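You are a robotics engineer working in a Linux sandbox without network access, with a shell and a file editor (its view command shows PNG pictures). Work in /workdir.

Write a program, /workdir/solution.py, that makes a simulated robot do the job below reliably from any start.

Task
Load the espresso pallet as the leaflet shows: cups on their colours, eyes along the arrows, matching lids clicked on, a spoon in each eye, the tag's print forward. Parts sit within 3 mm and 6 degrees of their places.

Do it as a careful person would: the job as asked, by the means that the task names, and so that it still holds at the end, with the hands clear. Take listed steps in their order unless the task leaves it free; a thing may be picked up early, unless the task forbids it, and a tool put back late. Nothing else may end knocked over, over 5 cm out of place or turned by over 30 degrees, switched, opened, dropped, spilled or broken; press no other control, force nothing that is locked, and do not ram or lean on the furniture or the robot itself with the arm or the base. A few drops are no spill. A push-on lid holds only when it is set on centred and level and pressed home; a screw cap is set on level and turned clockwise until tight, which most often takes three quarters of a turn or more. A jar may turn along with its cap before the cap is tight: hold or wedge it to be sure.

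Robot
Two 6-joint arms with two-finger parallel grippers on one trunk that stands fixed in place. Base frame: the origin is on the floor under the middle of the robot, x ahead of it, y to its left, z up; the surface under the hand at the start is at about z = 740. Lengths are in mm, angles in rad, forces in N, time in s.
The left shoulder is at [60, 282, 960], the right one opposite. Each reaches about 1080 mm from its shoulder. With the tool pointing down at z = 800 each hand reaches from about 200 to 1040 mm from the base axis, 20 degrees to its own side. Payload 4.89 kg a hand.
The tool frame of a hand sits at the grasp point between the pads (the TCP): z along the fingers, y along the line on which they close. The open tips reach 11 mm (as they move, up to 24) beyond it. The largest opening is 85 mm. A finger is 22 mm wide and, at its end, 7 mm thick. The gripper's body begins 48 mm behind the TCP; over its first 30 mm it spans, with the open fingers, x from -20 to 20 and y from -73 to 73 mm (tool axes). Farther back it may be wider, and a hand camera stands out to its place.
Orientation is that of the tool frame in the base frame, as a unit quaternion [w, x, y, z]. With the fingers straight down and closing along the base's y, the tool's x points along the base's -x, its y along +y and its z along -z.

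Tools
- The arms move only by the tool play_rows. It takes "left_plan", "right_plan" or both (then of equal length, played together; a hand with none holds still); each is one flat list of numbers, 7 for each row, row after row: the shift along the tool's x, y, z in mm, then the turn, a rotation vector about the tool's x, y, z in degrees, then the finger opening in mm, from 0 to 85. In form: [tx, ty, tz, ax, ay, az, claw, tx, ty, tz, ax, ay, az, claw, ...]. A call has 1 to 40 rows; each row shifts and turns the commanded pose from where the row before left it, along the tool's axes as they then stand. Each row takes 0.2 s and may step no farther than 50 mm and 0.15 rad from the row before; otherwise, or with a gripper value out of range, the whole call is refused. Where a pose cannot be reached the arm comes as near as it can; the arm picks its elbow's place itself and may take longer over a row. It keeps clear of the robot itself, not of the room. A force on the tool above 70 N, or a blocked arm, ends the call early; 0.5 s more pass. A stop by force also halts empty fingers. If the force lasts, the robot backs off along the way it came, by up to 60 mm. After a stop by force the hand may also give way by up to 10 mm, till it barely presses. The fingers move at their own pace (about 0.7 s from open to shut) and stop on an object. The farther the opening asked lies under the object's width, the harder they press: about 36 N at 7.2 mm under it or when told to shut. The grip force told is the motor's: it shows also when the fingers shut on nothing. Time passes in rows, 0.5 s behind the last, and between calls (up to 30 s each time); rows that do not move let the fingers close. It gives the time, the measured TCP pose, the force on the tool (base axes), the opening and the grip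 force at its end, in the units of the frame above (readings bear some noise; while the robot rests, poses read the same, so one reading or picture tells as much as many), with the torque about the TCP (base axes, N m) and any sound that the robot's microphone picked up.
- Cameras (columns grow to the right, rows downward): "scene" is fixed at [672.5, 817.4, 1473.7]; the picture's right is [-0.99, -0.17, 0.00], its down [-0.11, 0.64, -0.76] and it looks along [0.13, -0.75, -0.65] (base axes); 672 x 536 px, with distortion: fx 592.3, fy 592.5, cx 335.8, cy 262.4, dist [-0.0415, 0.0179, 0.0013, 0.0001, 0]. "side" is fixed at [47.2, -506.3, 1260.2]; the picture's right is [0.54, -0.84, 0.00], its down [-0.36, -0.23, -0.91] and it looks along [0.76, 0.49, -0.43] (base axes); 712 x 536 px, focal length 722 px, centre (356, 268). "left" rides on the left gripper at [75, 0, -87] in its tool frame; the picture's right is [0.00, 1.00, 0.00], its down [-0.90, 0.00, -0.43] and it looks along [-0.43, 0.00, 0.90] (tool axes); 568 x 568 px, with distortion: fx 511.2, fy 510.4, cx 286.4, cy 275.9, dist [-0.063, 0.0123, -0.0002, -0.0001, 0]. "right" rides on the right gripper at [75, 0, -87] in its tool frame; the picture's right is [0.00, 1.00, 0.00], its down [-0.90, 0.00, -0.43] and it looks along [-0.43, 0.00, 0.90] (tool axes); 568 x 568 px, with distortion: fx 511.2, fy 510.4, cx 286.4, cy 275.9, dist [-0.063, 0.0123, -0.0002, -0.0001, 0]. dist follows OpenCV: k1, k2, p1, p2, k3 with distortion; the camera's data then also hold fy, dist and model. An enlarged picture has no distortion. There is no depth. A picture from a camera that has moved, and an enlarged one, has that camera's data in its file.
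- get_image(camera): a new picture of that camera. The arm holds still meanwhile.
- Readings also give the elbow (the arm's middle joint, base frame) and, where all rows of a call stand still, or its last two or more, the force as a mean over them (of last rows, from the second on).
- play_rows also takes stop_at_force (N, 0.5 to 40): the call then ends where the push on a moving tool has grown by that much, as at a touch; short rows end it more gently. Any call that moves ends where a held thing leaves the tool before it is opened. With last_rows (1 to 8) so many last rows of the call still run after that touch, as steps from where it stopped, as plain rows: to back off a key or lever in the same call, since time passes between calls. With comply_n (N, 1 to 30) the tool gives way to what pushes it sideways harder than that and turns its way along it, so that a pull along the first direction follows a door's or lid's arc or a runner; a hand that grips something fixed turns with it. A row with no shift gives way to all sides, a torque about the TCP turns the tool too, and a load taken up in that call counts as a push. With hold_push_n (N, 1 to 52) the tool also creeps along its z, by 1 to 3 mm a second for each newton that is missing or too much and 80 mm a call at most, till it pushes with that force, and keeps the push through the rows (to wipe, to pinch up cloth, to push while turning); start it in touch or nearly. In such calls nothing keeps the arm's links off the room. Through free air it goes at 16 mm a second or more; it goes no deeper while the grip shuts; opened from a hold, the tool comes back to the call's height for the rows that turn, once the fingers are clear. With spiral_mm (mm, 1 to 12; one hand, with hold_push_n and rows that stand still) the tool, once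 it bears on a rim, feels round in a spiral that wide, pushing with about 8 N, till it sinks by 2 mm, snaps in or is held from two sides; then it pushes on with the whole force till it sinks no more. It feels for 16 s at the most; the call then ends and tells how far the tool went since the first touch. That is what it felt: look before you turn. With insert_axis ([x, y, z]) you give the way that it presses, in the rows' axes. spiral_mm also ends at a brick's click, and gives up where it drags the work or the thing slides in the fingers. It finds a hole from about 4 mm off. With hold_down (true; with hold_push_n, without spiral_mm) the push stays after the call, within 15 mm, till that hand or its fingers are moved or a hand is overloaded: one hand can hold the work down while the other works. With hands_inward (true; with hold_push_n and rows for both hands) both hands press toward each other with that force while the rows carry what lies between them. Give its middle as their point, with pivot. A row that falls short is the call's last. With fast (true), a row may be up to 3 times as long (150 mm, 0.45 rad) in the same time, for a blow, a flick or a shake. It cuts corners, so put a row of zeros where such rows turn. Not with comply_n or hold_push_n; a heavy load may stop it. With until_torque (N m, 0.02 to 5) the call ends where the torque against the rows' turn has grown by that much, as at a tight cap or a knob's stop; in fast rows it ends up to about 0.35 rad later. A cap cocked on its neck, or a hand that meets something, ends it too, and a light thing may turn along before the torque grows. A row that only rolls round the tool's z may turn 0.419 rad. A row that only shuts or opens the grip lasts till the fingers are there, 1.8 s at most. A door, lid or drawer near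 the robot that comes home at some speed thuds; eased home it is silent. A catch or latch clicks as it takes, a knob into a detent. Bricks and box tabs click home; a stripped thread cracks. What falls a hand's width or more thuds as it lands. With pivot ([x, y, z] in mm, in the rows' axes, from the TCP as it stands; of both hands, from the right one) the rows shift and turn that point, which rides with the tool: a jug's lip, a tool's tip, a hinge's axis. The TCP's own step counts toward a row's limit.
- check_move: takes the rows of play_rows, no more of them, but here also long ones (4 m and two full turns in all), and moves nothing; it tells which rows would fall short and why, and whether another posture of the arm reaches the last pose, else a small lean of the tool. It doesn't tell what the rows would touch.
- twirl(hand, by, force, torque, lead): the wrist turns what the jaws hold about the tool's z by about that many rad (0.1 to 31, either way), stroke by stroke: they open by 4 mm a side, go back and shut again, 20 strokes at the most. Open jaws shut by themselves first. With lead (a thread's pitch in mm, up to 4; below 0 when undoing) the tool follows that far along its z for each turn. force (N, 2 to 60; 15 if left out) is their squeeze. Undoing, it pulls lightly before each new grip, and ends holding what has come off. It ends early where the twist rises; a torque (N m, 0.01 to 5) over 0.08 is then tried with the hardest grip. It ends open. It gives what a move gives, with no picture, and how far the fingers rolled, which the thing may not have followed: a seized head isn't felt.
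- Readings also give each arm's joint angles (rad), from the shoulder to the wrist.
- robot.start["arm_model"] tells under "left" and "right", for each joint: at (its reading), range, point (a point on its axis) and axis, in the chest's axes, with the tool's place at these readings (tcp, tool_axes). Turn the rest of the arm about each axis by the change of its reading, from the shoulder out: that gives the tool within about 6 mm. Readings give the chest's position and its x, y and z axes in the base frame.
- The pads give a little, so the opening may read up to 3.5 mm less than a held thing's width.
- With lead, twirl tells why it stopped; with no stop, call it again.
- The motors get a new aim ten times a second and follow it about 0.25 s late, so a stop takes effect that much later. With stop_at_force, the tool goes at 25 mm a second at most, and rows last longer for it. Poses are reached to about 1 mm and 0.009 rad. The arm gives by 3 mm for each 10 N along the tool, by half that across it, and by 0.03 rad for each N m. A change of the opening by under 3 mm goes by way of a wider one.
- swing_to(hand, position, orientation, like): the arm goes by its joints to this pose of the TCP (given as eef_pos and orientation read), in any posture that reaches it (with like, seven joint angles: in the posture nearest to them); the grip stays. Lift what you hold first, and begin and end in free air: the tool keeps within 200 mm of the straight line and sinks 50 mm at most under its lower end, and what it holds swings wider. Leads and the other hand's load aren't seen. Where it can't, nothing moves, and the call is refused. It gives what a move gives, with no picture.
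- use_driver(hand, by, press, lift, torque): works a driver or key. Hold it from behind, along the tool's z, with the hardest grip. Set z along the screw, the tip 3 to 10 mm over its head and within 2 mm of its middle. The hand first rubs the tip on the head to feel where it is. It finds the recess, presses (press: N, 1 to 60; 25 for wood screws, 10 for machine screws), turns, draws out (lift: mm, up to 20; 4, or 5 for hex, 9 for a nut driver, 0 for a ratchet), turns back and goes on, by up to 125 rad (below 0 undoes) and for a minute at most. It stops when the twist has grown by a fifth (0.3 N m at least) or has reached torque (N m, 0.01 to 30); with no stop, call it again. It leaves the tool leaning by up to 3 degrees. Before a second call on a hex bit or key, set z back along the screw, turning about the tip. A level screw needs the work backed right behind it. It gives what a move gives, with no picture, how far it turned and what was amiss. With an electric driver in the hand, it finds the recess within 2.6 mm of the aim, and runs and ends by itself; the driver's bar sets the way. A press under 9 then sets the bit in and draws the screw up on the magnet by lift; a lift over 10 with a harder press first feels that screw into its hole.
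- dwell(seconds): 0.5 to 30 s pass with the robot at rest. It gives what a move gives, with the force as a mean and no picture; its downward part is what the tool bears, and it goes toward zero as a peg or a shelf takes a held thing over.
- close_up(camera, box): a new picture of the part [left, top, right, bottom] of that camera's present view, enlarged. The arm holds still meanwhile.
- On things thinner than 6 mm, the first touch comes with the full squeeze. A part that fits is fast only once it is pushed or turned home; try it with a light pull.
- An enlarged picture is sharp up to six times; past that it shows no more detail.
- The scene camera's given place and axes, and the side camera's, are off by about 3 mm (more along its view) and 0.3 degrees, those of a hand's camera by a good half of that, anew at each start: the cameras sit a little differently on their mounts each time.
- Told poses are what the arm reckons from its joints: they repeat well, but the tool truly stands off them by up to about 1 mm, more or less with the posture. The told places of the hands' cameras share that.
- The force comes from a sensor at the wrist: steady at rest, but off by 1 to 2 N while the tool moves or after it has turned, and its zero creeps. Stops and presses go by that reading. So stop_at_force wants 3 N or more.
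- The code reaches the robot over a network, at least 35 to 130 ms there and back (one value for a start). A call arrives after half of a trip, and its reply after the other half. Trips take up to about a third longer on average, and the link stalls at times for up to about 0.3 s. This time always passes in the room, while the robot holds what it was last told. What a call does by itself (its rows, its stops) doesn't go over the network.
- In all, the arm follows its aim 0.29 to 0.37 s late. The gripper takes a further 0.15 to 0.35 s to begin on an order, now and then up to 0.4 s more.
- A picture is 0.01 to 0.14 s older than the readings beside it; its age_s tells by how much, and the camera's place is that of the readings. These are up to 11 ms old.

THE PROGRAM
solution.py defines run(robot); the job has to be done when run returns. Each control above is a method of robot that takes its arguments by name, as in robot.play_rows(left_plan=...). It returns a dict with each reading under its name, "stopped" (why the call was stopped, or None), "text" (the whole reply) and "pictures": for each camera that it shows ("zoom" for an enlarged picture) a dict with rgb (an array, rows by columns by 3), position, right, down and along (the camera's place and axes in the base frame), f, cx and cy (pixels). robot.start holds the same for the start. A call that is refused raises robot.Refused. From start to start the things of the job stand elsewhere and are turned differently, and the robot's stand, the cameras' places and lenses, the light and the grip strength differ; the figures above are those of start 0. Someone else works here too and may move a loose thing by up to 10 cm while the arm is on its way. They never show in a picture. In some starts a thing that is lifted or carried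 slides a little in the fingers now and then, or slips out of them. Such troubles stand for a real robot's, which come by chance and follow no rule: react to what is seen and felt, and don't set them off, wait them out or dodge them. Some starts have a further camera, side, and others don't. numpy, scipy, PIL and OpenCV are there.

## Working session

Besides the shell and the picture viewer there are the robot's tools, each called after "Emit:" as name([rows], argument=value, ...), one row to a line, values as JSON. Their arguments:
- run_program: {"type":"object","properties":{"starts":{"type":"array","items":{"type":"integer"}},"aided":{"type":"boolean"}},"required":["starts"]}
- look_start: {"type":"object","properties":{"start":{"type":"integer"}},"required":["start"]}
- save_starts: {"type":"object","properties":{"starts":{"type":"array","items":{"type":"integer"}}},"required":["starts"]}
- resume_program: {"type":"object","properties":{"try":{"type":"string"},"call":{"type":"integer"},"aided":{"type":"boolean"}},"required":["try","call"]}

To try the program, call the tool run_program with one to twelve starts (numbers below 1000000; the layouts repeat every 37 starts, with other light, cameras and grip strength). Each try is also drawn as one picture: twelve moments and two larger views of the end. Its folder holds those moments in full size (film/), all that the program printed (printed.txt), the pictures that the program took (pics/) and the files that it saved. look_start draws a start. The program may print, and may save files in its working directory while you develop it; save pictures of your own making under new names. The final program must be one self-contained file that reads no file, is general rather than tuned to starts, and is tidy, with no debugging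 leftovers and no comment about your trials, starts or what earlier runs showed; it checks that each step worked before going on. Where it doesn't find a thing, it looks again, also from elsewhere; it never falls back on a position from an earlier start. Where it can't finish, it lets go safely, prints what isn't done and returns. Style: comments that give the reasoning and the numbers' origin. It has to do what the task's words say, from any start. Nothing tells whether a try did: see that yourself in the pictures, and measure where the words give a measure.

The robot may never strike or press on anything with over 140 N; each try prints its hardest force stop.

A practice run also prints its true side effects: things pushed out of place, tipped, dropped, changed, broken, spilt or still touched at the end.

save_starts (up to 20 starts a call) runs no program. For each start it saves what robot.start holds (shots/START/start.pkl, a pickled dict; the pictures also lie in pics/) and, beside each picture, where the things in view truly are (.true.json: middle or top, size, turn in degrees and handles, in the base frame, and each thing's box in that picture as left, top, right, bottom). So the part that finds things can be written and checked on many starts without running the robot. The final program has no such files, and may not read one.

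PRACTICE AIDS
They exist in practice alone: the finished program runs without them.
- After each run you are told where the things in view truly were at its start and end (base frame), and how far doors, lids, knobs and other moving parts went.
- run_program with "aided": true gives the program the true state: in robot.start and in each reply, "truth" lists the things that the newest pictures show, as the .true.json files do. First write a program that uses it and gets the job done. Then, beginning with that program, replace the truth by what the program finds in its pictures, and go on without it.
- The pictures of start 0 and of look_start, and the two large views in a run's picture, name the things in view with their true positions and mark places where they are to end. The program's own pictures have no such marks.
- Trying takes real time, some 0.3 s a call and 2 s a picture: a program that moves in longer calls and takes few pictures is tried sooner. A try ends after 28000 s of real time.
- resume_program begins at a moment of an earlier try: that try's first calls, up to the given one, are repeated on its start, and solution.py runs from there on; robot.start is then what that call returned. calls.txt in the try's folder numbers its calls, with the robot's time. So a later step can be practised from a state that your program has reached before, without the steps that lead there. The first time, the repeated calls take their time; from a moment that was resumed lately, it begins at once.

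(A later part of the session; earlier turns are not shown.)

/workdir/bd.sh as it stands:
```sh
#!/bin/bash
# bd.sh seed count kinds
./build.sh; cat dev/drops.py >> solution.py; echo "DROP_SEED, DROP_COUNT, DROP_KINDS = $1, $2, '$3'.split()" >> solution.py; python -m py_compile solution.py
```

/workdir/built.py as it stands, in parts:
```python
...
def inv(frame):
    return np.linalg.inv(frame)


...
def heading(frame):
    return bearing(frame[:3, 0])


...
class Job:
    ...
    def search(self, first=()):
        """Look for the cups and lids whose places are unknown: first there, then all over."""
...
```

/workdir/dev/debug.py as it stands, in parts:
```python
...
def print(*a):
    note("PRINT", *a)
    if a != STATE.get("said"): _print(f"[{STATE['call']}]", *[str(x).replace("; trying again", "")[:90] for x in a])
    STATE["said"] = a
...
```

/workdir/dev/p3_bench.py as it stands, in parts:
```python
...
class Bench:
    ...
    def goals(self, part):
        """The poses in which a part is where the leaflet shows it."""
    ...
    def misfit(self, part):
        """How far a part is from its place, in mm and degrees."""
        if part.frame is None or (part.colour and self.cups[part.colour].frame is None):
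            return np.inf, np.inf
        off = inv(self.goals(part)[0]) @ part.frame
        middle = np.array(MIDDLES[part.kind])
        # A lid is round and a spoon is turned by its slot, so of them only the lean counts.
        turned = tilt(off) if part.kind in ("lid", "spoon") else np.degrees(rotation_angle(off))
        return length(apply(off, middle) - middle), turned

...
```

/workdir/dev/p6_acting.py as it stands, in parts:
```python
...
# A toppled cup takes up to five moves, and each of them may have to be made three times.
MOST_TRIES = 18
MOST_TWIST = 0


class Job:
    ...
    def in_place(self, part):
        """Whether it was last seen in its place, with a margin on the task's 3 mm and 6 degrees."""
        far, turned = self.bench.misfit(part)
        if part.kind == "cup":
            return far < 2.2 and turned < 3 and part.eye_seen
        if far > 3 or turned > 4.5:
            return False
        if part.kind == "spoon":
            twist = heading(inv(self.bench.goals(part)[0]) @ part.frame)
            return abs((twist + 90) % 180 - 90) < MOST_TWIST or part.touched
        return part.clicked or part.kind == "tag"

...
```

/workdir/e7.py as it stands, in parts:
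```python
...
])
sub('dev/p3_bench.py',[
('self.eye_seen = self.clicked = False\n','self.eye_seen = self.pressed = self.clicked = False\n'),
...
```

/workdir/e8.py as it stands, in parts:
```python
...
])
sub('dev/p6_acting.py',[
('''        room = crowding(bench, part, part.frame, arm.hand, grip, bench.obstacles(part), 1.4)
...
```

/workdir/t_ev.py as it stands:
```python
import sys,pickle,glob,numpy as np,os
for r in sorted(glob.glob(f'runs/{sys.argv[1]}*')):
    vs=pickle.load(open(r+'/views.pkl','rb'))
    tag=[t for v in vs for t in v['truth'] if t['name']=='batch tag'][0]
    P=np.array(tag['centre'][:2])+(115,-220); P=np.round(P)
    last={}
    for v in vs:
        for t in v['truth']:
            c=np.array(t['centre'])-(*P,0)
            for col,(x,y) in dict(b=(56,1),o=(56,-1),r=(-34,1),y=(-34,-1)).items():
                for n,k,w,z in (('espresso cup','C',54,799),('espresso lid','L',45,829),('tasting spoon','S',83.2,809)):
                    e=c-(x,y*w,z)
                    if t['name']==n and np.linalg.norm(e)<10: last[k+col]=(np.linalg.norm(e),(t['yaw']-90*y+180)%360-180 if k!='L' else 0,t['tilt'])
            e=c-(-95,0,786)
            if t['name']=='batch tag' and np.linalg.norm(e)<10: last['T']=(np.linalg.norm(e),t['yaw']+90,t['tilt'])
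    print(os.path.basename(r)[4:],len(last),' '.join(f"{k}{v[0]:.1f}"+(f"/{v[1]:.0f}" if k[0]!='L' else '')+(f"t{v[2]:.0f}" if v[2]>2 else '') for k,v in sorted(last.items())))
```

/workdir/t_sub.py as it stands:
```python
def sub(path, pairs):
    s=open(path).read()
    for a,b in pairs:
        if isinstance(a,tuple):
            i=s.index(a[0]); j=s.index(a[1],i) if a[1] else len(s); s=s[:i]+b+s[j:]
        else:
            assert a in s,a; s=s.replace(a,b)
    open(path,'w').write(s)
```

Emit:
run_program(starts=[212,213,214,215,216,217,218,219,220,221,222,223], aided=true)

```text
start 212: the program ran to its end; ended at 725 s after 365 calls; force stops 0; side effects: none; picture: runs/039_start212/film.png
truly, at the start (base frame, mm): espresso cup middle [609.0, 235.0, 771.0], turned 123.0 degrees; tasting spoon middle [715.0, -15.0, 787.0], turned -90.0 degrees; espresso cup middle [898.0, 430.0, 779.0], turned -72.0 degrees; tasting spoon middle [715.0, -65.0, 787.0], turned -90.0 degrees; espresso cup middle [628.0, 129.0, 771.0], turned -154.0 degrees; tasting spoon middle [715.0, -115.0, 787.0], turned -90.0 degrees; espresso cup middle [775.0, 301.0, 779.0], turned 34.0 degrees; tasting spoon middle [715.0, -165.0, 787.0], turned -90.0 degrees; batch tag middle [700.0, 335.0, 766.0], turned -90.0 degrees; espresso lid middle [921.0, -160.0, 755.0], turned -117.0 degrees; espresso lid middle [779.0, -233.0, 753.0], turned -142.0 degrees; espresso lid middle [778.0, -109.0, 755.0], turned -171.0 degrees; espresso lid middle [639.0, -269.0, 747.0], turned 41.0 degrees; espresso pallet middle [815.0, 115.0, 765.0], turned -90.0 degrees; cup set board middle [800.0, 115.0, 768.0], turned -90.0 degrees
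truly, at the end (base frame, mm): espresso cup middle [870.0, 168.0, 799.0], turned 90.0 degrees; tasting spoon middle [870.0, 197.0, 809.0], turned 90.0 degrees; espresso cup middle [871.0, 60.0, 799.0], turned -90.0 degrees; tasting spoon middle [781.0, 197.0, 809.0], turned 91.0 degrees; espresso cup middle [781.0, 167.0, 799.0], turned 90.0 degrees; tasting spoon middle [871.0, 31.0, 809.0], turned -90.0 degrees; espresso cup middle [781.0, 60.0, 799.0], turned -89.0 degrees; tasting spoon middle [781.0, 31.0, 809.0], turned -89.0 degrees; batch tag middle [721.0, 115.0, 786.0], turned -90.0 degrees; espresso lid middle [870.0, 159.0, 829.0], turned -81.0 degrees; espresso lid middle [871.0, 69.0, 829.0], turned -36.0 degrees; espresso lid middle [781.0, 159.0, 829.0], turned -170.0 degrees; espresso lid middle [781.0, 69.0, 829.0], turned 72.0 degrees
[74] blue lid: stopped in row 3 (right hand): the held thing left the tool; the commanded pose 
[135] yellow cup: it lies otherwise than it seemed
[226] red spoon: it slipped out as it was lifted
[332] tag: stopped in row 3 (left hand): the held thing left the tool; the commanded pose is now
calls 365 t 724.8 cpu 79

start 213: the program ran to its end; ended at 602 s after 334 calls; force stops 0; side effects: none; picture: runs/039_start213/film.png
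truly, at the start (base frame, mm): espresso cup middle [633.0, 104.0, 771.0], turned -86.0 degrees; tasting spoon middle [715.0, -115.0, 787.0], turned -90.0 degrees; espresso cup middle [633.0, 246.0, 771.0], turned 145.0 degrees; tasting spoon middle [715.0, -165.0, 787.0], turned -90.0 degrees; espresso cup middle [743.0, 324.0, 779.0], turned 148.0 degrees; tasting spoon middle [715.0, -215.0, 787.0], turned -90.0 degrees; espresso cup middle [882.0, 216.0, 779.0], turned 97.0 degrees; tasting spoon middle [715.0, -265.0, 787.0], turned -90.0 degrees; batch tag middle [700.0, 235.0, 766.0], turned -90.0 degrees; espresso lid middle [606.0, -19.0, 747.0], turned 34.0 degrees; espresso lid middle [891.0, -331.0, 753.0], turned -10.0 degrees; espresso lid middle [717.0, -340.0, 752.0], turned 4.0 degrees; espresso lid middle [635.0, -124.0, 751.0], turned 155.0 degrees; espresso pallet middle [815.0, 15.0, 765.0], turned -90.0 degrees; cup set board middle [800.0, 15.0, 768.0], turned -90.0 degrees
truly, at the end (base frame, mm): espresso cup middle [871.0, 69.0, 799.0], turned 90.0 degrees; tasting spoon middle [871.0, 98.0, 809.0], turned 91.0 degrees; espresso cup middle [871.0, -38.0, 799.0], turned -90.0 degrees; tasting spoon middle [780.0, 96.0, 809.0], turned 90.0 degrees; espresso cup middle [781.0, 67.0, 799.0], turned 90.0 degrees; tasting spoon middle [871.0, -68.0, 809.0], turned -89.0 degrees; espresso cup middle [781.0, -40.0, 799.0], turned -90.0 degrees; tasting spoon middle [781.0, -69.0, 809.0], turned -89.0 degrees; batch tag middle [720.0, 14.0, 786.0], turned -90.0 degrees; espresso lid middle [871.0, 60.0, 829.0], turned 64.0 degrees; espresso lid middle [871.0, -29.0, 829.0], turned 83.0 degrees; espresso lid middle [781.0, 59.0, 829.0], turned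 95.0 degrees; espresso lid middle [781.0, -31.0, 829.0], turned 155.0 degrees
[203] red spoon: it slipped out as it was lifted
[272] yellow spoon: it slipped out as it was lifted
calls 334 t 601.5 cpu 46

start 214: the program ran to its end; ended at 617 s after 335 calls; force stops 0; side effects: none; picture: runs/039_start214/film.png
truly, at the start (base frame, mm): espresso cup middle [705.0, -103.0, 779.0], turned 174.0 degrees; tasting spoon middle [765.0, -165.0, 787.0], turned -90.0 degrees; espresso cup middle [1072.0, 311.0, 771.0], turned -50.0 degrees; tasting spoon middle [765.0, -215.0, 787.0], turned -90.0 degrees; espresso cup middle [736.0, 291.0, 779.0], turned 99.0 degrees; tasting spoon middle [765.0, -265.0, 787.0], turned -90.0 degrees; espresso cup middle [907.0, 302.0, 779.0], turned 74.0 degrees; tasting spoon middle [765.0, -315.0, 787.0], turned -90.0 degrees; batch tag middle [750.0, 185.0, 766.0], turned -90.0 degrees; espresso lid middle [856.0, -290.0, 755.0], turned 125.0 degrees; espresso lid middle [675.0, -279.0, 747.0], turned -13.0 degrees; espresso lid middle [849.0, -197.0, 755.0], turned -3.0 degrees; espresso lid middle [731.0, -378.0, 752.0], turned -84.0 degrees; espresso pallet middle [865.0, -35.0, 765.0], turned -90.0 degrees; cup set board middle [850.0, -35.0, 768.0], turned -90.0 degrees
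truly, at the end (base frame, mm): espresso cup middle [921.0, 20.0, 799.0], turned 90.0 degrees; tasting spoon middle [922.0, 49.0, 809.0], turned 90.0 degrees; espresso cup middle [922.0, -88.0, 799.0], turned -91.0 degrees; tasting spoon middle [832.0, 46.0, 809.0], turned 89.0 degrees; espresso cup middle [831.0, 17.0, 799.0], turned 89.0 degrees; tasting spoon middle [921.0, -117.0, 809.0], turned -90.0 degrees; espresso cup middle [830.0, -89.0, 799.0], turned -90.0 degrees; tasting spoon middle [831.0, -119.0, 809.0], turned -90.0 degrees; batch tag middle [771.0, -35.0, 786.0], turned -90.0 degrees; espresso lid middle [921.0, 11.0, 829.0], turned 94.0 degrees; espresso lid middle [922.0, -80.0, 829.0], turned 16.0 degrees; espresso lid middle [831.0, 9.0, 829.0], turned -19.0 degrees; espresso lid middle [830.0, -80.0, 829.0], turned 6.0 degrees
[38] orange cup: the fingers missed it
calls 335 t 616.7 cpu 43

start 215: the program ran to its end; ended at 598 s after 344 calls; force stops 0; side effects: none; picture: runs/039_start215/film.png
truly, at the start (base frame, mm): espresso cup middle [626.0, 275.0, 771.0], turned -52.0 degrees; tasting spoon middle [715.0, -115.0, 787.0], turned -90.0 degrees; espresso cup middle [793.0, 435.0, 771.0], turned 50.0 degrees; tasting spoon middle [715.0, -165.0, 787.0], turned -90.0 degrees; espresso cup middle [996.0, 360.0, 760.0], turned 94.0 degrees; tasting spoon middle [715.0, -215.0, 787.0], turned -90.0 degrees; espresso cup middle [918.0, 205.0, 779.0], turned 55.0 degrees; tasting spoon middle [715.0, -265.0, 787.0], turned -90.0 degrees; batch tag middle [700.0, 235.0, 766.0], turned -90.0 degrees; espresso lid middle [909.0, -303.0, 755.0], turned 30.0 degrees; espresso lid middle [661.0, -143.0,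 755.0], turned 93.0 degrees; espresso lid middle [890.0, -150.0, 755.0], turned -90.0 degrees; espresso lid middle [645.0, -283.0, 752.0], turned -90.0 degrees
truly, at the end (base frame, mm): espresso cup middle [871.0, 70.0, 799.0], turned 91.0 degrees; tasting spoon middle [871.0, 99.0, 809.0], turned 91.0 degrees; espresso cup middle [871.0, -38.0, 799.0], turned -90.0 degrees; tasting spoon middle [782.0, 98.0, 809.0], turned 90.0 degrees; espresso cup middle [782.0, 69.0, 799.0], turned 90.0 degrees; tasting spoon middle [871.0, -68.0, 809.0], turned -89.0 degrees; espresso cup middle [781.0, -37.0, 799.0], turned -90.0 degrees; tasting spoon middle [780.0, -66.0, 809.0], turned -90.0 degrees; batch tag middle [721.0, 15.0, 786.0], turned -90.0 degrees; espresso lid middle [872.0, 61.0, 829.0], turned 61.0 degrees; espresso lid middle [871.0, -29.0, 829.0], turned 108.0 degrees; espresso lid middle [782.0, 60.0, 829.0], turned -45.0 degrees; espresso lid middle [781.0, -29.0, 829.0], turned -77.0 degrees
[111] red cup: it slipped out as it was lifted
calls 344 t 597.8 cpu 51

start 216: the program ran to its end; ended at 577 s after 316 calls; force stops 0; side effects: none; picture: runs/039_start216/film.png
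truly, at the start (base frame, mm): espresso cup middle [959.0, 300.0, 771.0], turned -30.0 degrees; tasting spoon middle [715.0, -215.0, 787.0], turned -90.0 degrees; espresso cup middle [623.0, 97.0, 771.0], turned 66.0 degrees; tasting spoon middle [715.0, -265.0, 787.0], turned -90.0 degrees; espresso cup middle [780.0, 248.0, 779.0], turned 106.0 degrees; tasting spoon middle [715.0, -315.0, 787.0], turned -90.0 degrees; espresso cup middle [887.0, 101.0, 779.0], turned 121.0 degrees; tasting spoon middle [715.0, -365.0, 787.0], turned -90.0 degrees; batch tag middle [700.0, 135.0, 766.0], turned -90.0 degrees; espresso lid middle [951.0, -344.0, 753.0], turned 95.0 degrees; espresso lid middle [860.0, -279.0, 755.0], turned 102.0 degrees; espresso lid middle [924.0, -476.0, 747.0], turned 174.0 degrees; espresso lid middle [600.0, -201.0, 747.0], turned -28.0 degrees; espresso pallet middle [815.0, -85.0, 765.0], turned -90.0 degrees; cup set board middle [800.0, -85.0, 768.0], turned -90.0 degrees
truly, at the end (base frame, mm): espresso cup middle [872.0, -31.0, 799.0], turned 89.0 degrees; tasting spoon middle [871.0, -1.0, 809.0], turned 89.0 degrees; espresso cup middle [871.0, -139.0, 799.0], turned -89.0 degrees; tasting spoon middle [781.0, -1.0, 809.0], turned 90.0 degrees; espresso cup middle [782.0, -30.0, 799.0], turned 89.0 degrees; tasting spoon middle [871.0, -168.0, 809.0], turned -89.0 degrees; espresso cup middle [781.0, -137.0, 799.0], turned -92.0 degrees; tasting spoon middle [781.0, -166.0, 809.0], turned -91.0 degrees; batch tag middle [721.0, -85.0, 786.0], turned -90.0 degrees; espresso lid middle [871.0, -39.0, 829.0], turned 122.0 degrees; espresso lid middle [871.0, -131.0, 829.0], turned 118.0 degrees; espresso lid middle [782.0,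 -39.0, 829.0], turned -156.0 degrees; espresso lid middle [782.0, -129.0, 829.0], turned -30.0 degrees
calls 316 t 577.3 cpu 39

start 217: the program ran to its end; ended at 536 s after 305 calls; force stops 0; side effects: none; picture: runs/039_start217/film.png
truly, at the start (base frame, mm): espresso cup middle [771.0, 180.0, 779.0], turned -180.0 degrees; tasting spoon middle [715.0, -115.0, 787.0], turned -90.0 degrees; espresso cup middle [629.0, 99.0, 771.0], turned 114.0 degrees; tasting spoon middle [715.0, -165.0, 787.0], turned -90.0 degrees; espresso cup middle [810.0, 334.0, 779.0], turned -162.0 degrees; tasting spoon middle [715.0, -215.0, 787.0], turned -90.0 degrees; espresso cup middle [897.0, 219.0, 779.0], turned 99.0 degrees; tasting spoon middle [715.0, -265.0, 787.0], turned -90.0 degrees; batch tag middle [700.0, 235.0, 766.0], turned -90.0 degrees; espresso lid middle [812.0, -264.0, 755.0], turned -85.0 degrees; espresso lid middle [675.0, -380.0, 747.0], turned 93.0 degrees; espresso lid middle [774.0, -390.0, 747.0], turned 95.0 degrees; espresso lid middle [618.0, -217.0, 747.0], turned 120.0 degrees; espresso pallet middle [815.0, 15.0, 765.0], turned -90.0 degrees
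truly, at the end (base frame, mm): espresso cup middle [870.0, 70.0, 799.0], turned 91.0 degrees; tasting spoon middle [869.0, 100.0, 809.0], turned 91.0 degrees; espresso cup middle [870.0, -38.0, 799.0], turned -89.0 degrees; tasting spoon middle [779.0, 99.0, 809.0], turned 91.0 degrees; espresso cup middle [780.0, 69.0, 799.0], turned 91.0 degrees; tasting spoon middle [871.0, -67.0, 809.0], turned -89.0 degrees; espresso cup middle [780.0, -39.0, 799.0], turned -91.0 degrees; tasting spoon middle [779.0, -69.0, 809.0], turned -91.0 degrees; batch tag middle [720.0, 15.0, 786.0], turned -90.0 degrees; espresso lid middle [870.0, 61.0, 829.0], turned -84.0 degrees; espresso lid middle [870.0, -30.0, 829.0], turned 139.0 degrees; espresso lid middle [780.0, 60.0, 829.0], turned 141.0 degrees; espresso lid middle [780.0, -30.0, 829.0], turned 135.0 degrees
calls 305 t 535.6 cpu 37

start 218: the program ran to its end; ended at 632 s after 357 calls; force stops 0; side effects: none; picture: runs/039_start218/film.png
truly, at the start (base frame, mm): espresso cup middle [666.0, 422.0, 779.0], turned -171.0 degrees; tasting spoon middle [715.0, -15.0, 787.0], turned -90.0 degrees; espresso cup middle [927.0, 430.0, 779.0], turned 12.0 degrees; tasting spoon middle [715.0, -65.0, 787.0], turned -90.0 degrees; espresso cup middle [760.0, 500.0, 771.0], turned -178.0 degrees; tasting spoon middle [715.0, -115.0, 787.0], turned -90.0 degrees; espresso cup middle [773.0, 366.0, 779.0], turned 22.0 degrees; tasting spoon middle [715.0, -165.0, 787.0], turned -90.0 degrees; batch tag middle [700.0, 335.0, 766.0], turned -90.0 degrees; espresso lid middle [795.0, -301.0, 747.0], turned 74.0 degrees; espresso lid middle [783.0, -82.0, 755.0], turned -94.0 degrees; espresso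 lid middle [911.0, -46.0, 755.0], turned -113.0 degrees; espresso lid middle [654.0, -170.0, 754.0], turned 174.0 degrees; espresso pallet middle [815.0, 115.0, 765.0], turned -90.0 degrees; cup set board middle [800.0, 115.0, 768.0], turned -90.0 degrees
truly, at the end (base frame, mm): espresso cup middle [870.0, 168.0, 799.0], turned 89.0 degrees; tasting spoon middle [871.0, 198.0, 809.0], turned 88.0 degrees; espresso cup middle [871.0, 62.0, 799.0], turned -90.0 degrees; tasting spoon middle [781.0, 199.0, 809.0], turned 90.0 degrees; espresso cup middle [781.0, 170.0, 799.0], turned 90.0 degrees; tasting spoon middle [871.0, 33.0, 809.0], turned -90.0 degrees; espresso cup middle [782.0, 61.0, 799.0], turned -90.0 degrees; tasting spoon middle [781.0, 32.0, 809.0], turned -89.0 degrees; batch tag middle [720.0, 115.0, 786.0], turned -90.0 degrees; espresso lid middle [870.0, 160.0, 829.0], turned 119.0 degrees; espresso lid middle [871.0, 70.0, 829.0], turned -94.0 degrees; espresso lid middle [781.0, 161.0, 829.0], turned -114.0 degrees; espresso lid middle [782.0, 70.0, 829.0], turned 98.0 degrees
calls 357 t 632.2 cpu 53

start 219: the program ran to its end; ended at 645 s after 362 calls; force stops 0; side effects: none; picture: runs/039_start219/film.png
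truly, at the start (base frame, mm): espresso cup middle [830.0, 201.0, 779.0], turned 108.0 degrees; tasting spoon middle [715.0, -115.0, 787.0], turned -90.0 degrees; espresso cup middle [1067.0, 328.0, 771.0], turned -115.0 degrees; tasting spoon middle [715.0, -165.0, 787.0], turned -90.0 degrees; espresso cup middle [627.0, 325.0, 771.0], turned -172.0 degrees; tasting spoon middle [715.0, -215.0, 787.0], turned -90.0 degrees; espresso cup middle [800.0, 301.0, 779.0], turned 4.0 degrees; tasting spoon middle [715.0, -265.0, 787.0], turned -90.0 degrees; batch tag middle [700.0, 235.0, 766.0], turned -90.0 degrees; espresso lid middle [758.0, -377.0, 747.0], turned 157.0 degrees; espresso lid middle [785.0, -182.0, 755.0], turned -5.0 degrees; espresso lid middle [949.0, -283.0, 753.0], turned 44.0 degrees; espresso lid middle [606.0, -229.0, 747.0], turned -132.0 degrees; espresso pallet middle [815.0, 15.0, 765.0], turned -90.0 degrees; cup set board middle [800.0, 15.0, 768.0], turned -90.0 degrees
truly, at the end (base frame, mm): espresso cup middle [871.0, 68.0, 799.0], turned 90.0 degrees; tasting spoon middle [870.0, 98.0, 809.0], turned 90.0 degrees; espresso cup middle [871.0, -38.0, 799.0], turned -91.0 degrees; tasting spoon middle [781.0, 97.0, 809.0], turned 90.0 degrees; espresso cup middle [781.0, 67.0, 799.0], turned 90.0 degrees; tasting spoon middle [871.0, -68.0, 809.0], turned -90.0 degrees; espresso cup middle [781.0, -38.0, 799.0], turned -90.0 degrees; tasting spoon middle [782.0, -68.0, 809.0], turned -90.0 degrees; batch tag middle [720.0, 14.0, 786.0], turned -90.0 degrees; espresso lid middle [871.0, 60.0, 829.0], turned -157.0 degrees; espresso lid middle [872.0, -30.0, 829.0], turned 9.0 degrees; espresso lid middle [781.0, 59.0, 829.0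], turned 67.0 degrees; espresso lid middle [781.0, -29.0, 829.0], turned -110.0 degrees
[167] blue spoon: stopped in row 19 (left hand): the held thing left the tool; the commanded pos
calls 362 t 644.6 cpu 65

start 220: the program ran to its end; ended at 570 s after 325 calls; force stops 0; side effects: none; picture: runs/039_start220/film.png
truly, at the start (base frame, mm): espresso cup middle [881.0, 291.0, 771.0], turned 76.0 degrees; tasting spoon middle [765.0, -215.0, 787.0], turned -90.0 degrees; espresso cup middle [671.0, -33.0, 771.0], turned 108.0 degrees; tasting spoon middle [765.0, -265.0, 787.0], turned -90.0 degrees; espresso cup middle [855.0, 167.0, 779.0], turned 92.0 degrees; tasting spoon middle [765.0, -315.0, 787.0], turned -90.0 degrees; espresso cup middle [1023.0, 263.0, 771.0], turned 158.0 degrees; tasting spoon middle [765.0, -365.0, 787.0], turned -90.0 degrees; batch tag middle [750.0, 135.0, 766.0], turned -90.0 degrees; espresso lid middle [1002.0, -368.0, 753.0], turned -133.0 degrees; espresso lid middle [890.0, -362.0, 755.0], turned 145.0 degrees; espresso lid middle [940.0, -250.0, 755.0], turned -90.0 degrees; espresso lid middle [759.0, -434.0, 752.0], turned 144.0 degrees
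truly, at the end (base frame, mm): espresso cup middle [921.0, -33.0, 799.0], turned 90.0 degrees; tasting spoon middle [921.0, -4.0, 809.0], turned 91.0 degrees; espresso cup middle [921.0, -139.0, 799.0], turned -90.0 degrees; tasting spoon middle [830.0, -4.0, 809.0], turned 89.0 degrees; espresso cup middle [831.0, -33.0, 799.0], turned 90.0 degrees; tasting spoon middle [920.0, -169.0, 809.0], turned -90.0 degrees; espresso cup middle [831.0, -140.0, 799.0], turned -91.0 degrees; tasting spoon middle [831.0, -169.0, 809.0], turned -91.0 degrees; batch tag middle [770.0, -85.0, 786.0], turned -90.0 degrees; espresso lid middle [921.0, -41.0, 829.0], turned -106.0 degrees; espresso lid middle [921.0, -130.0, 829.0], turned 175.0 degrees; espresso lid middle [831.0, -41.0, 829.0], turned -90.0 degrees; espresso lid middle [831.0, -131.0, 829.0], turned -142.0 degrees
[52] blue lid: it lies otherwise than it seemed
calls 325 t 570.0 cpu 39

start 221: the program ran to its end; ended at 586 s after 330 calls; force stops 0; side effects: none; picture: runs/039_start221/film.png
truly, at the start (base frame, mm): espresso cup middle [602.0, 61.0, 766.0], turned -96.0 degrees; tasting spoon middle [715.0, -115.0, 787.0], turned -90.0 degrees; espresso cup middle [956.0, 355.0, 771.0], turned -113.0 degrees; tasting spoon middle [715.0, -165.0, 787.0], turned -90.0 degrees; espresso cup middle [612.0, 234.0, 771.0], turned 99.0 degrees; tasting spoon middle [715.0, -215.0, 787.0], turned -90.0 degrees; espresso cup middle [779.0, 177.0, 779.0], turned 149.0 degrees; tasting spoon middle [715.0, -265.0, 787.0], turned -90.0 degrees; batch tag middle [700.0, 235.0, 766.0], turned -90.0 degrees; espresso lid middle [960.0, -243.0, 752.0], turned -87.0 degrees; espresso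 lid middle [832.0, -400.0, 747.0], turned -98.0 degrees; espresso lid middle [677.0, -350.0, 751.0], turned -86.0 degrees; espresso lid middle [819.0, -141.0, 755.0], turned 12.0 degrees; espresso pallet middle [815.0, 15.0, 765.0], turned -90.0 degrees; cup set board middle [800.0, 15.0, 768.0], turned -90.0 degrees
truly, at the end (base frame, mm): espresso cup middle [871.0, 68.0, 799.0], turned 91.0 degrees; tasting spoon middle [870.0, 98.0, 809.0], turned 91.0 degrees; espresso cup middle [871.0, -37.0, 799.0], turned -89.0 degrees; tasting spoon middle [782.0, 97.0, 809.0], turned 90.0 degrees; espresso cup middle [781.0, 68.0, 799.0], turned 90.0 degrees; tasting spoon middle [872.0, -68.0, 809.0], turned -89.0 degrees; espresso cup middle [781.0, -38.0, 799.0], turned -90.0 degrees; tasting spoon middle [781.0, -68.0, 809.0], turned -90.0 degrees; batch tag middle [720.0, 15.0, 786.0], turned -90.0 degrees; espresso lid middle [871.0, 60.0, 829.0], turned -50.0 degrees; espresso lid middle [871.0, -29.0, 829.0], turned -50.0 degrees; espresso lid middle [781.0, 59.0, 829.0], turned -11.0 degrees; espresso lid middle [781.0, -30.0, 829.0], turned 27.0 degrees
[67] blue lid: the fingers missed it
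calls 330 t 585.8 cpu 42

start 222: the program ran to its end; ended at 641 s after 344 calls; force stops 0; side effects: none; picture: runs/039_start222/film.png
truly, at the start (base frame, mm): espresso cup middle [797.0, 398.0, 771.0], turned -79.0 degrees; tasting spoon middle [715.0, -115.0, 787.0], turned -90.0 degrees; espresso cup middle [597.0, 159.0, 754.0], turned 127.0 degrees; tasting spoon middle [715.0, -165.0, 787.0], turned -90.0 degrees; espresso cup middle [988.0, 308.0, 771.0], turned 163.0 degrees; tasting spoon middle [715.0, -215.0, 787.0], turned -90.0 degrees; espresso cup middle [884.0, 241.0, 779.0], turned 136.0 degrees; tasting spoon middle [715.0, -265.0, 787.0], turned -90.0 degrees; batch tag middle [700.0, 235.0, 766.0], turned -90.0 degrees; espresso lid middle [635.0, -303.0, 751.0], turned 93.0 degrees; espresso lid middle [891.0, -281.0, 755.0], turned -3.0 degrees; espresso lid middle [1019.0, -282.0, 747.0], turned -57.0 degrees; espresso lid middle [649.0, -43.0, 753.0], turned 170.0 degrees; espresso pallet middle [815.0, 15.0, 765.0], turned -90.0 degrees; cup set board middle [800.0, 15.0, 768.0], turned -90.0 degrees
truly, at the end (base frame, mm): espresso cup middle [870.0, 69.0, 799.0], turned 90.0 degrees; tasting spoon middle [869.0, 98.0, 809.0], turned 90.0 degrees; espresso cup middle [872.0, -39.0, 799.0], turned -91.0 degrees; tasting spoon middle [781.0, 97.0, 809.0], turned 90.0 degrees; espresso cup middle [781.0, 67.0, 799.0], turned 90.0 degrees; tasting spoon middle [871.0, -68.0, 809.0], turned -90.0 degrees; espresso cup middle [781.0, -37.0, 799.0], turned -89.0 degrees; tasting spoon middle [781.0, -67.0, 809.0], turned -89.0 degrees; batch tag middle [720.0, 15.0, 786.0], turned -90.0 degrees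; espresso lid middle [870.0, 60.0, 829.0], turned 179.0 degrees; espresso lid middle [872.0, -30.0, 829.0], turned 26.0 degrees; espresso lid middle [781.0, 59.0, 829.0], turned -12.0 degrees; espresso lid middle [781.0, -29.0, 829.0], turned -176.0 degrees
[41] orange cup: it lies otherwise than it seemed
calls 344 t 640.6 cpu 57

start 223: the program ran to its end; ended at 640 s after 338 calls; force stops 0; side effects: none; picture: runs/039_start223/film.png
truly, at the start (base frame, mm): espresso cup middle [679.0, 255.0, 771.0], turned -32.0 degrees; tasting spoon middle [765.0, -115.0, 787.0], turned -90.0 degrees; espresso cup middle [985.0, 281.0, 779.0], turned 62.0 degrees; tasting spoon middle [765.0, -165.0, 787.0], turned -90.0 degrees; espresso cup middle [808.0, 270.0, 779.0], turned 37.0 degrees; tasting spoon middle [765.0, -215.0, 787.0], turned -90.0 degrees; espresso cup middle [679.0, 59.0, 771.0], turned -156.0 degrees; tasting spoon middle [765.0, -265.0, 787.0], turned -90.0 degrees; batch tag middle [750.0, 235.0, 766.0], turned -90.0 degrees; espresso lid middle [864.0, -369.0, 747.0], turned 151.0 degrees; espresso lid middle [848.0, -199.0, 755.0], turned 16.0 degrees; espresso lid middle [657.0, -137.0, 747.0], turned 109.0 degrees; espresso lid middle [684.0, -257.0, 751.0], turned 122.0 degrees; espresso pallet middle [865.0, 15.0, 765.0], turned -90.0 degrees; cup set board middle [850.0, 15.0, 768.0], turned -90.0 degrees
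truly, at the end (base frame, mm): espresso cup middle [920.0, 68.0, 799.0], turned 90.0 degrees; tasting spoon middle [920.0, 98.0, 809.0], turned 91.0 degrees; espresso cup middle [922.0, -39.0, 799.0], turned -91.0 degrees; tasting spoon middle [830.0, 99.0, 809.0], turned 89.0 degrees; espresso cup middle [831.0, 70.0, 799.0], turned 89.0 degrees; tasting spoon middle [921.0, -69.0, 809.0], turned -90.0 degrees; espresso cup middle [830.0, -39.0, 799.0], turned -89.0 degrees; tasting spoon middle [831.0, -69.0, 809.0], turned -90.0 degrees; batch tag middle [769.0, 15.0, 786.0], turned -90.0 degrees; espresso lid middle [920.0, 59.0, 829.0], turned -161.0 degrees; espresso lid middle [922.0, -30.0, 829.0], turned -15.0 degrees; espresso lid middle [831.0, 61.0, 829.0], turned 128.0 degrees; espresso lid middle [830.0, -30.0, 829.0], turned 139.0 degrees
[92] red cup: it lies otherwise than it seemed
calls 338 t 640.1 cpu 50
```

```bash
cd /workdir && python t_ev.py 039 | cut -c1-150 && grep -h 'track .* spoon True' runs/039_*/log.txt | grep 'misfit \[' | python -c "
import sys,re,numpy as np
r=[]
for l in sys.stdin:
    h=float(re.search(r' h(-?[\d.]+)',l).group(1)); e=float(re.search(r'yaw (-?[\d.]+)',l).group(1)); s=float(re.search(r'share ([\d.]+)',l).group(1))
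    h=(h+90)%180-90; e=(e+90)%180-90; r.append((h,h-e,e,s))
r=np.array(r); print(len(r),'err sd',r[:,2].std(),'max',np.abs(r[:,2]).max(),'min share',np.sort(r[:,3])[:6])
print(np.round(r[(np.abs(r[:,0])>2.4)|(np.abs(r[:,1])>2.4)],1))
"; grep -c SQUARED runs/039_*/log.txt | tr '\n' ' '; grep -h -B3 SQUARED runs/039_*/log.txt | grep 'claw 0' | sed -E 's/.* w ([0-9.]+) F/\1/' | tr '\n' ';' | cut -c1-1500
```

```text
start212 13 Cb1.4/0 Co1.0/0 Cr2.0/0 Cy1.0/1 Lb1.4 Lo1.0 Lr1.0 Ly1.0 Sb1.6/0 So0.8/0 Sr1.2/1 Sy0.8/1 T1.0/0
start213 13 Cb0.0/0 Co1.0/0 Cr2.0/0 Cy1.0/0 Lb0.0 Lo1.0 Lr1.0 Ly1.0 Sb0.2/1 So0.2/1 Sr2.4/0 Sy0.8/1 T1.0/0
start214 13 Cb1.0/0 Co1.4/-1 Cr2.0/-1 Cy1.0/0 Lb1.0 Lo1.0 Lr1.0 Ly1.0 Sb1.3/0 So1.2/0 Sr2.4/-1 Sy0.8/0 T1.0/0
start215 13 Cb1.0/1 Co1.0/0 Cr1.0/0 Cy2.0/0 Lb1.4 Lo1.0 Lr1.0 Ly1.0 Sb0.8/1 So0.2/1 Sr1.0/0 Sy2.4/0 T1.0/0
start216 13 Cb1.0/-1 Co0.0/1 Cr1.4/-1 Cy2.0/-2 Lb1.0 Lo1.0 Lr1.4 Ly1.4 Sb0.8/-1 So0.2/1 Sr0.8/0 Sy2.2/-1 T1.0/0
start217 13 Cb1.4/1 Co1.4/1 Cr1.0/1 Cy1.0/-1 Lb1.4 Lo1.0 Lr1.0 Ly1.0 Sb2.7/1 So1.2/1 Sr2.2/1 Sy2.2/-1 T0.0/0
start218 13 Cb1.4/-1 Co1.0/0 Cr1.0/0 Cy1.0/0 Lb1.0 Lo0.0 Lr1.0 Ly1.0 Sb0.2/-2 So1.2/0 Sr0.8/0 Sy0.2/1 T0.0/0
start219 13 Cb1.0/0 Co1.0/-1 Cr2.0/0 Cy1.0/0 Lb0.0 Lo1.0 Lr1.0 Ly1.0 Sb1.0/0 So0.2/0 Sr1.2/0 Sy1.0/0 T1.0/0
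start220 13 Cb2.0/0 Co0.0/0 Cr2.0/0 Cy1.0/-1 Lb1.0 Lo0.0 Lr1.0 Ly1.0 Sb2.2/1 So1.3/0 Sr2.4/-1 Sy0.8/-1 T0.0/0
start221 13 Cb1.0/1 Co2.0/1 Cr1.0/0 Cy1.0/0 Lb0.0 Lo1.0 Lr1.0 Ly0.0 Sb1.0/1 So1.0/1 Sr1.6/0 Sy0.2/0 T0.0/0
start222 13 Cb1.0/0 Co1.0/-1 Cr2.0/0 Cy2.0/1 Lb1.0 Lo1.0 Lr1.0 Ly1.0 Sb2.0/0 So0.2/0 Sr1.2/0 Sy1.2/1 T0.0/0
start223 13 Cb1.4/0 Co1.0/-1 Cr1.0/-1 Cy1.0/1 Lb1.4 Lo1.0 Lr1.0 Ly1.0 Sb1.0/1 So0.8/0 Sr1.3/-1 Sy0.8/0 T1.0/0
96 err sd 0.9852360651979125 max 3.299999999999997 min share [0.89 0.9  0.91 0.91 0.91 0.92]
[[ 4.3  4.   0.3  1. ]
 [ 5.6  6.  -0.4  1. ]
 [ 4.3  1.   3.3  1. ]
 [ 2.6  1.   1.6  0.9]
 [-3.8 -3.  -0.8  1. ]
 [-1.7 -3.   1.3  1. ]
 [-2.9 -2.  -0.9  0.9]]
runs/039_start212/log.txt:4 runs/039_start213/log.txt:4 runs/039_start214/log.txt:4 runs/039_start215/log.txt:4 runs/039_start216/log.txt:4 runs/039_start217/log.txt:4 runs/039_start218/log.txt:4 runs/039_start219/log.txt:4 runs/039_start220/log.txt:4 runs/039_start221/log.txt:4 runs/039_start222/log.txt:4 runs/039_start223/log.txt:4 5.2 [-0.2  0.3 -0.5]  ;5.2 [ 0.  -0.3  0.1]  ;4.9 [0.3 0.  0.5]  ;5.2 [0.  0.1 0.1]  ;5.3 [ 0.3 -0.2  0.8]  ;5.0 [ 0.4 -0.4  0.7]  ;5.3 [-0.6 -0.3 -0.4]  ;5.3 [-0.3  1.   0. ]  ;4.9 [-0.3  0.3  0. ]  ;5.2 [-0.1  0.2  0.1]  ;5.2 [ 0.  -0.1  0.3]  ;4.9 [-0.1  0.1  0.3]  ;5.1 [-0.4  0.4  0.4]  ;5.1 [0.1 0.1 1.4]  ;5.1 [0.1 0.5 1. ]  ;4.8 [0.2 0.1 0.1]  ;5.2 [ 0.3 -0.3 -0.9]  ;5.2 [ 0.5 -0.1  0.1]  ;5.2 [-0.1  0.5  0.3]  ;5.2 [-0.3 -0.2 -0.2]  ;5.2 [ 0.5  0.4 -0.1]  ;5.2 [-0.3 -0.1  0.1]  ;5.2 [ 0.3 -0.3  0.2]  ;5.2 [ 0.1 -0.4  0.1]  ;5.2 [-0.2 -0.2  0.3]  ;5.2 [0.  0.  0.3]  ;5.2 [0.2 0.1 0.6]  ;5.2 [0.1 0.4 0. ]  ;5.1 [ 0.3 -0.1  0.6]  ;5.1 [0.5 0.4 0.7]  ;4.8 [-0.5 -0.2  0.5]  ;4.8 [ 0.1  0.4 -0.1]  ;5.2 [0.1 0.2 0.1]  ;5.2 [-0.1 -0.2  0.6]  ;5.2 [ 0.2 -0.1  0.3]  ;5.2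 [ 0.4 -0.2  0.8]  ;4.8 [0.1 0.1 0. ]  ;5.1 [ 0.   0.3 -0.3]  ;5.1 [-0.3 -0.5  0.3]  ;5.1 [-0.3  0.2  0. ]  ;4.9 [0.2 0.6 0.3]  ;5.2 [-0.2 -0.1  0.9]  ;5.2 [ 0.3  0.2 -0.2]  ;4.9 [ 0.1  0.5 -0.2]  ;5.1 [ 0.4 -0.3  0. ]  ;5.1 [0.  0.6 0.4]  ;5.1 [-0.3  0.3  0.4]  ;5.1 [0.1 0.8 0.8]  ;
```

```bash
cd /workdir && export OMP_NUM_THREADS=1 OPENBLAS_NUM_THREADS=1 && python - <<'E'
from t_sub import sub
sub('dev/p6_acting.py',[
('MOST_TRIES = 18\nMOST_TWIST = 0\n','MOST_TRIES = 18\n'),
('''            twist = heading(inv(self.bench.goals(part)[0]) @ part.frame)
            return abs((twist + 90) % 180 - 90) < MOST_TWIST or part.touched
''','''            # A close-up gives its twist to about 1 degree; it fits its eye either way round.
            twist = heading(inv(self.bench.goals(part)[0]) @ part.frame)
            return abs((twist + 90) % 180 - 90) < 3 or part.touched
'''),
])
sub('dev/p3_bench.py',[('''        # A lid is round and a spoon is turned by its slot, so of them only the lean counts.
''','''        # A lid is round and a spoon is squared where it hangs, so of them only the lean counts.
''')])
E
awk 'length>100' dev/p[0-9]_*.py; ./bd.sh 5 3 "cup lid spoon tag"
```

```text
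2632 solution.py
```

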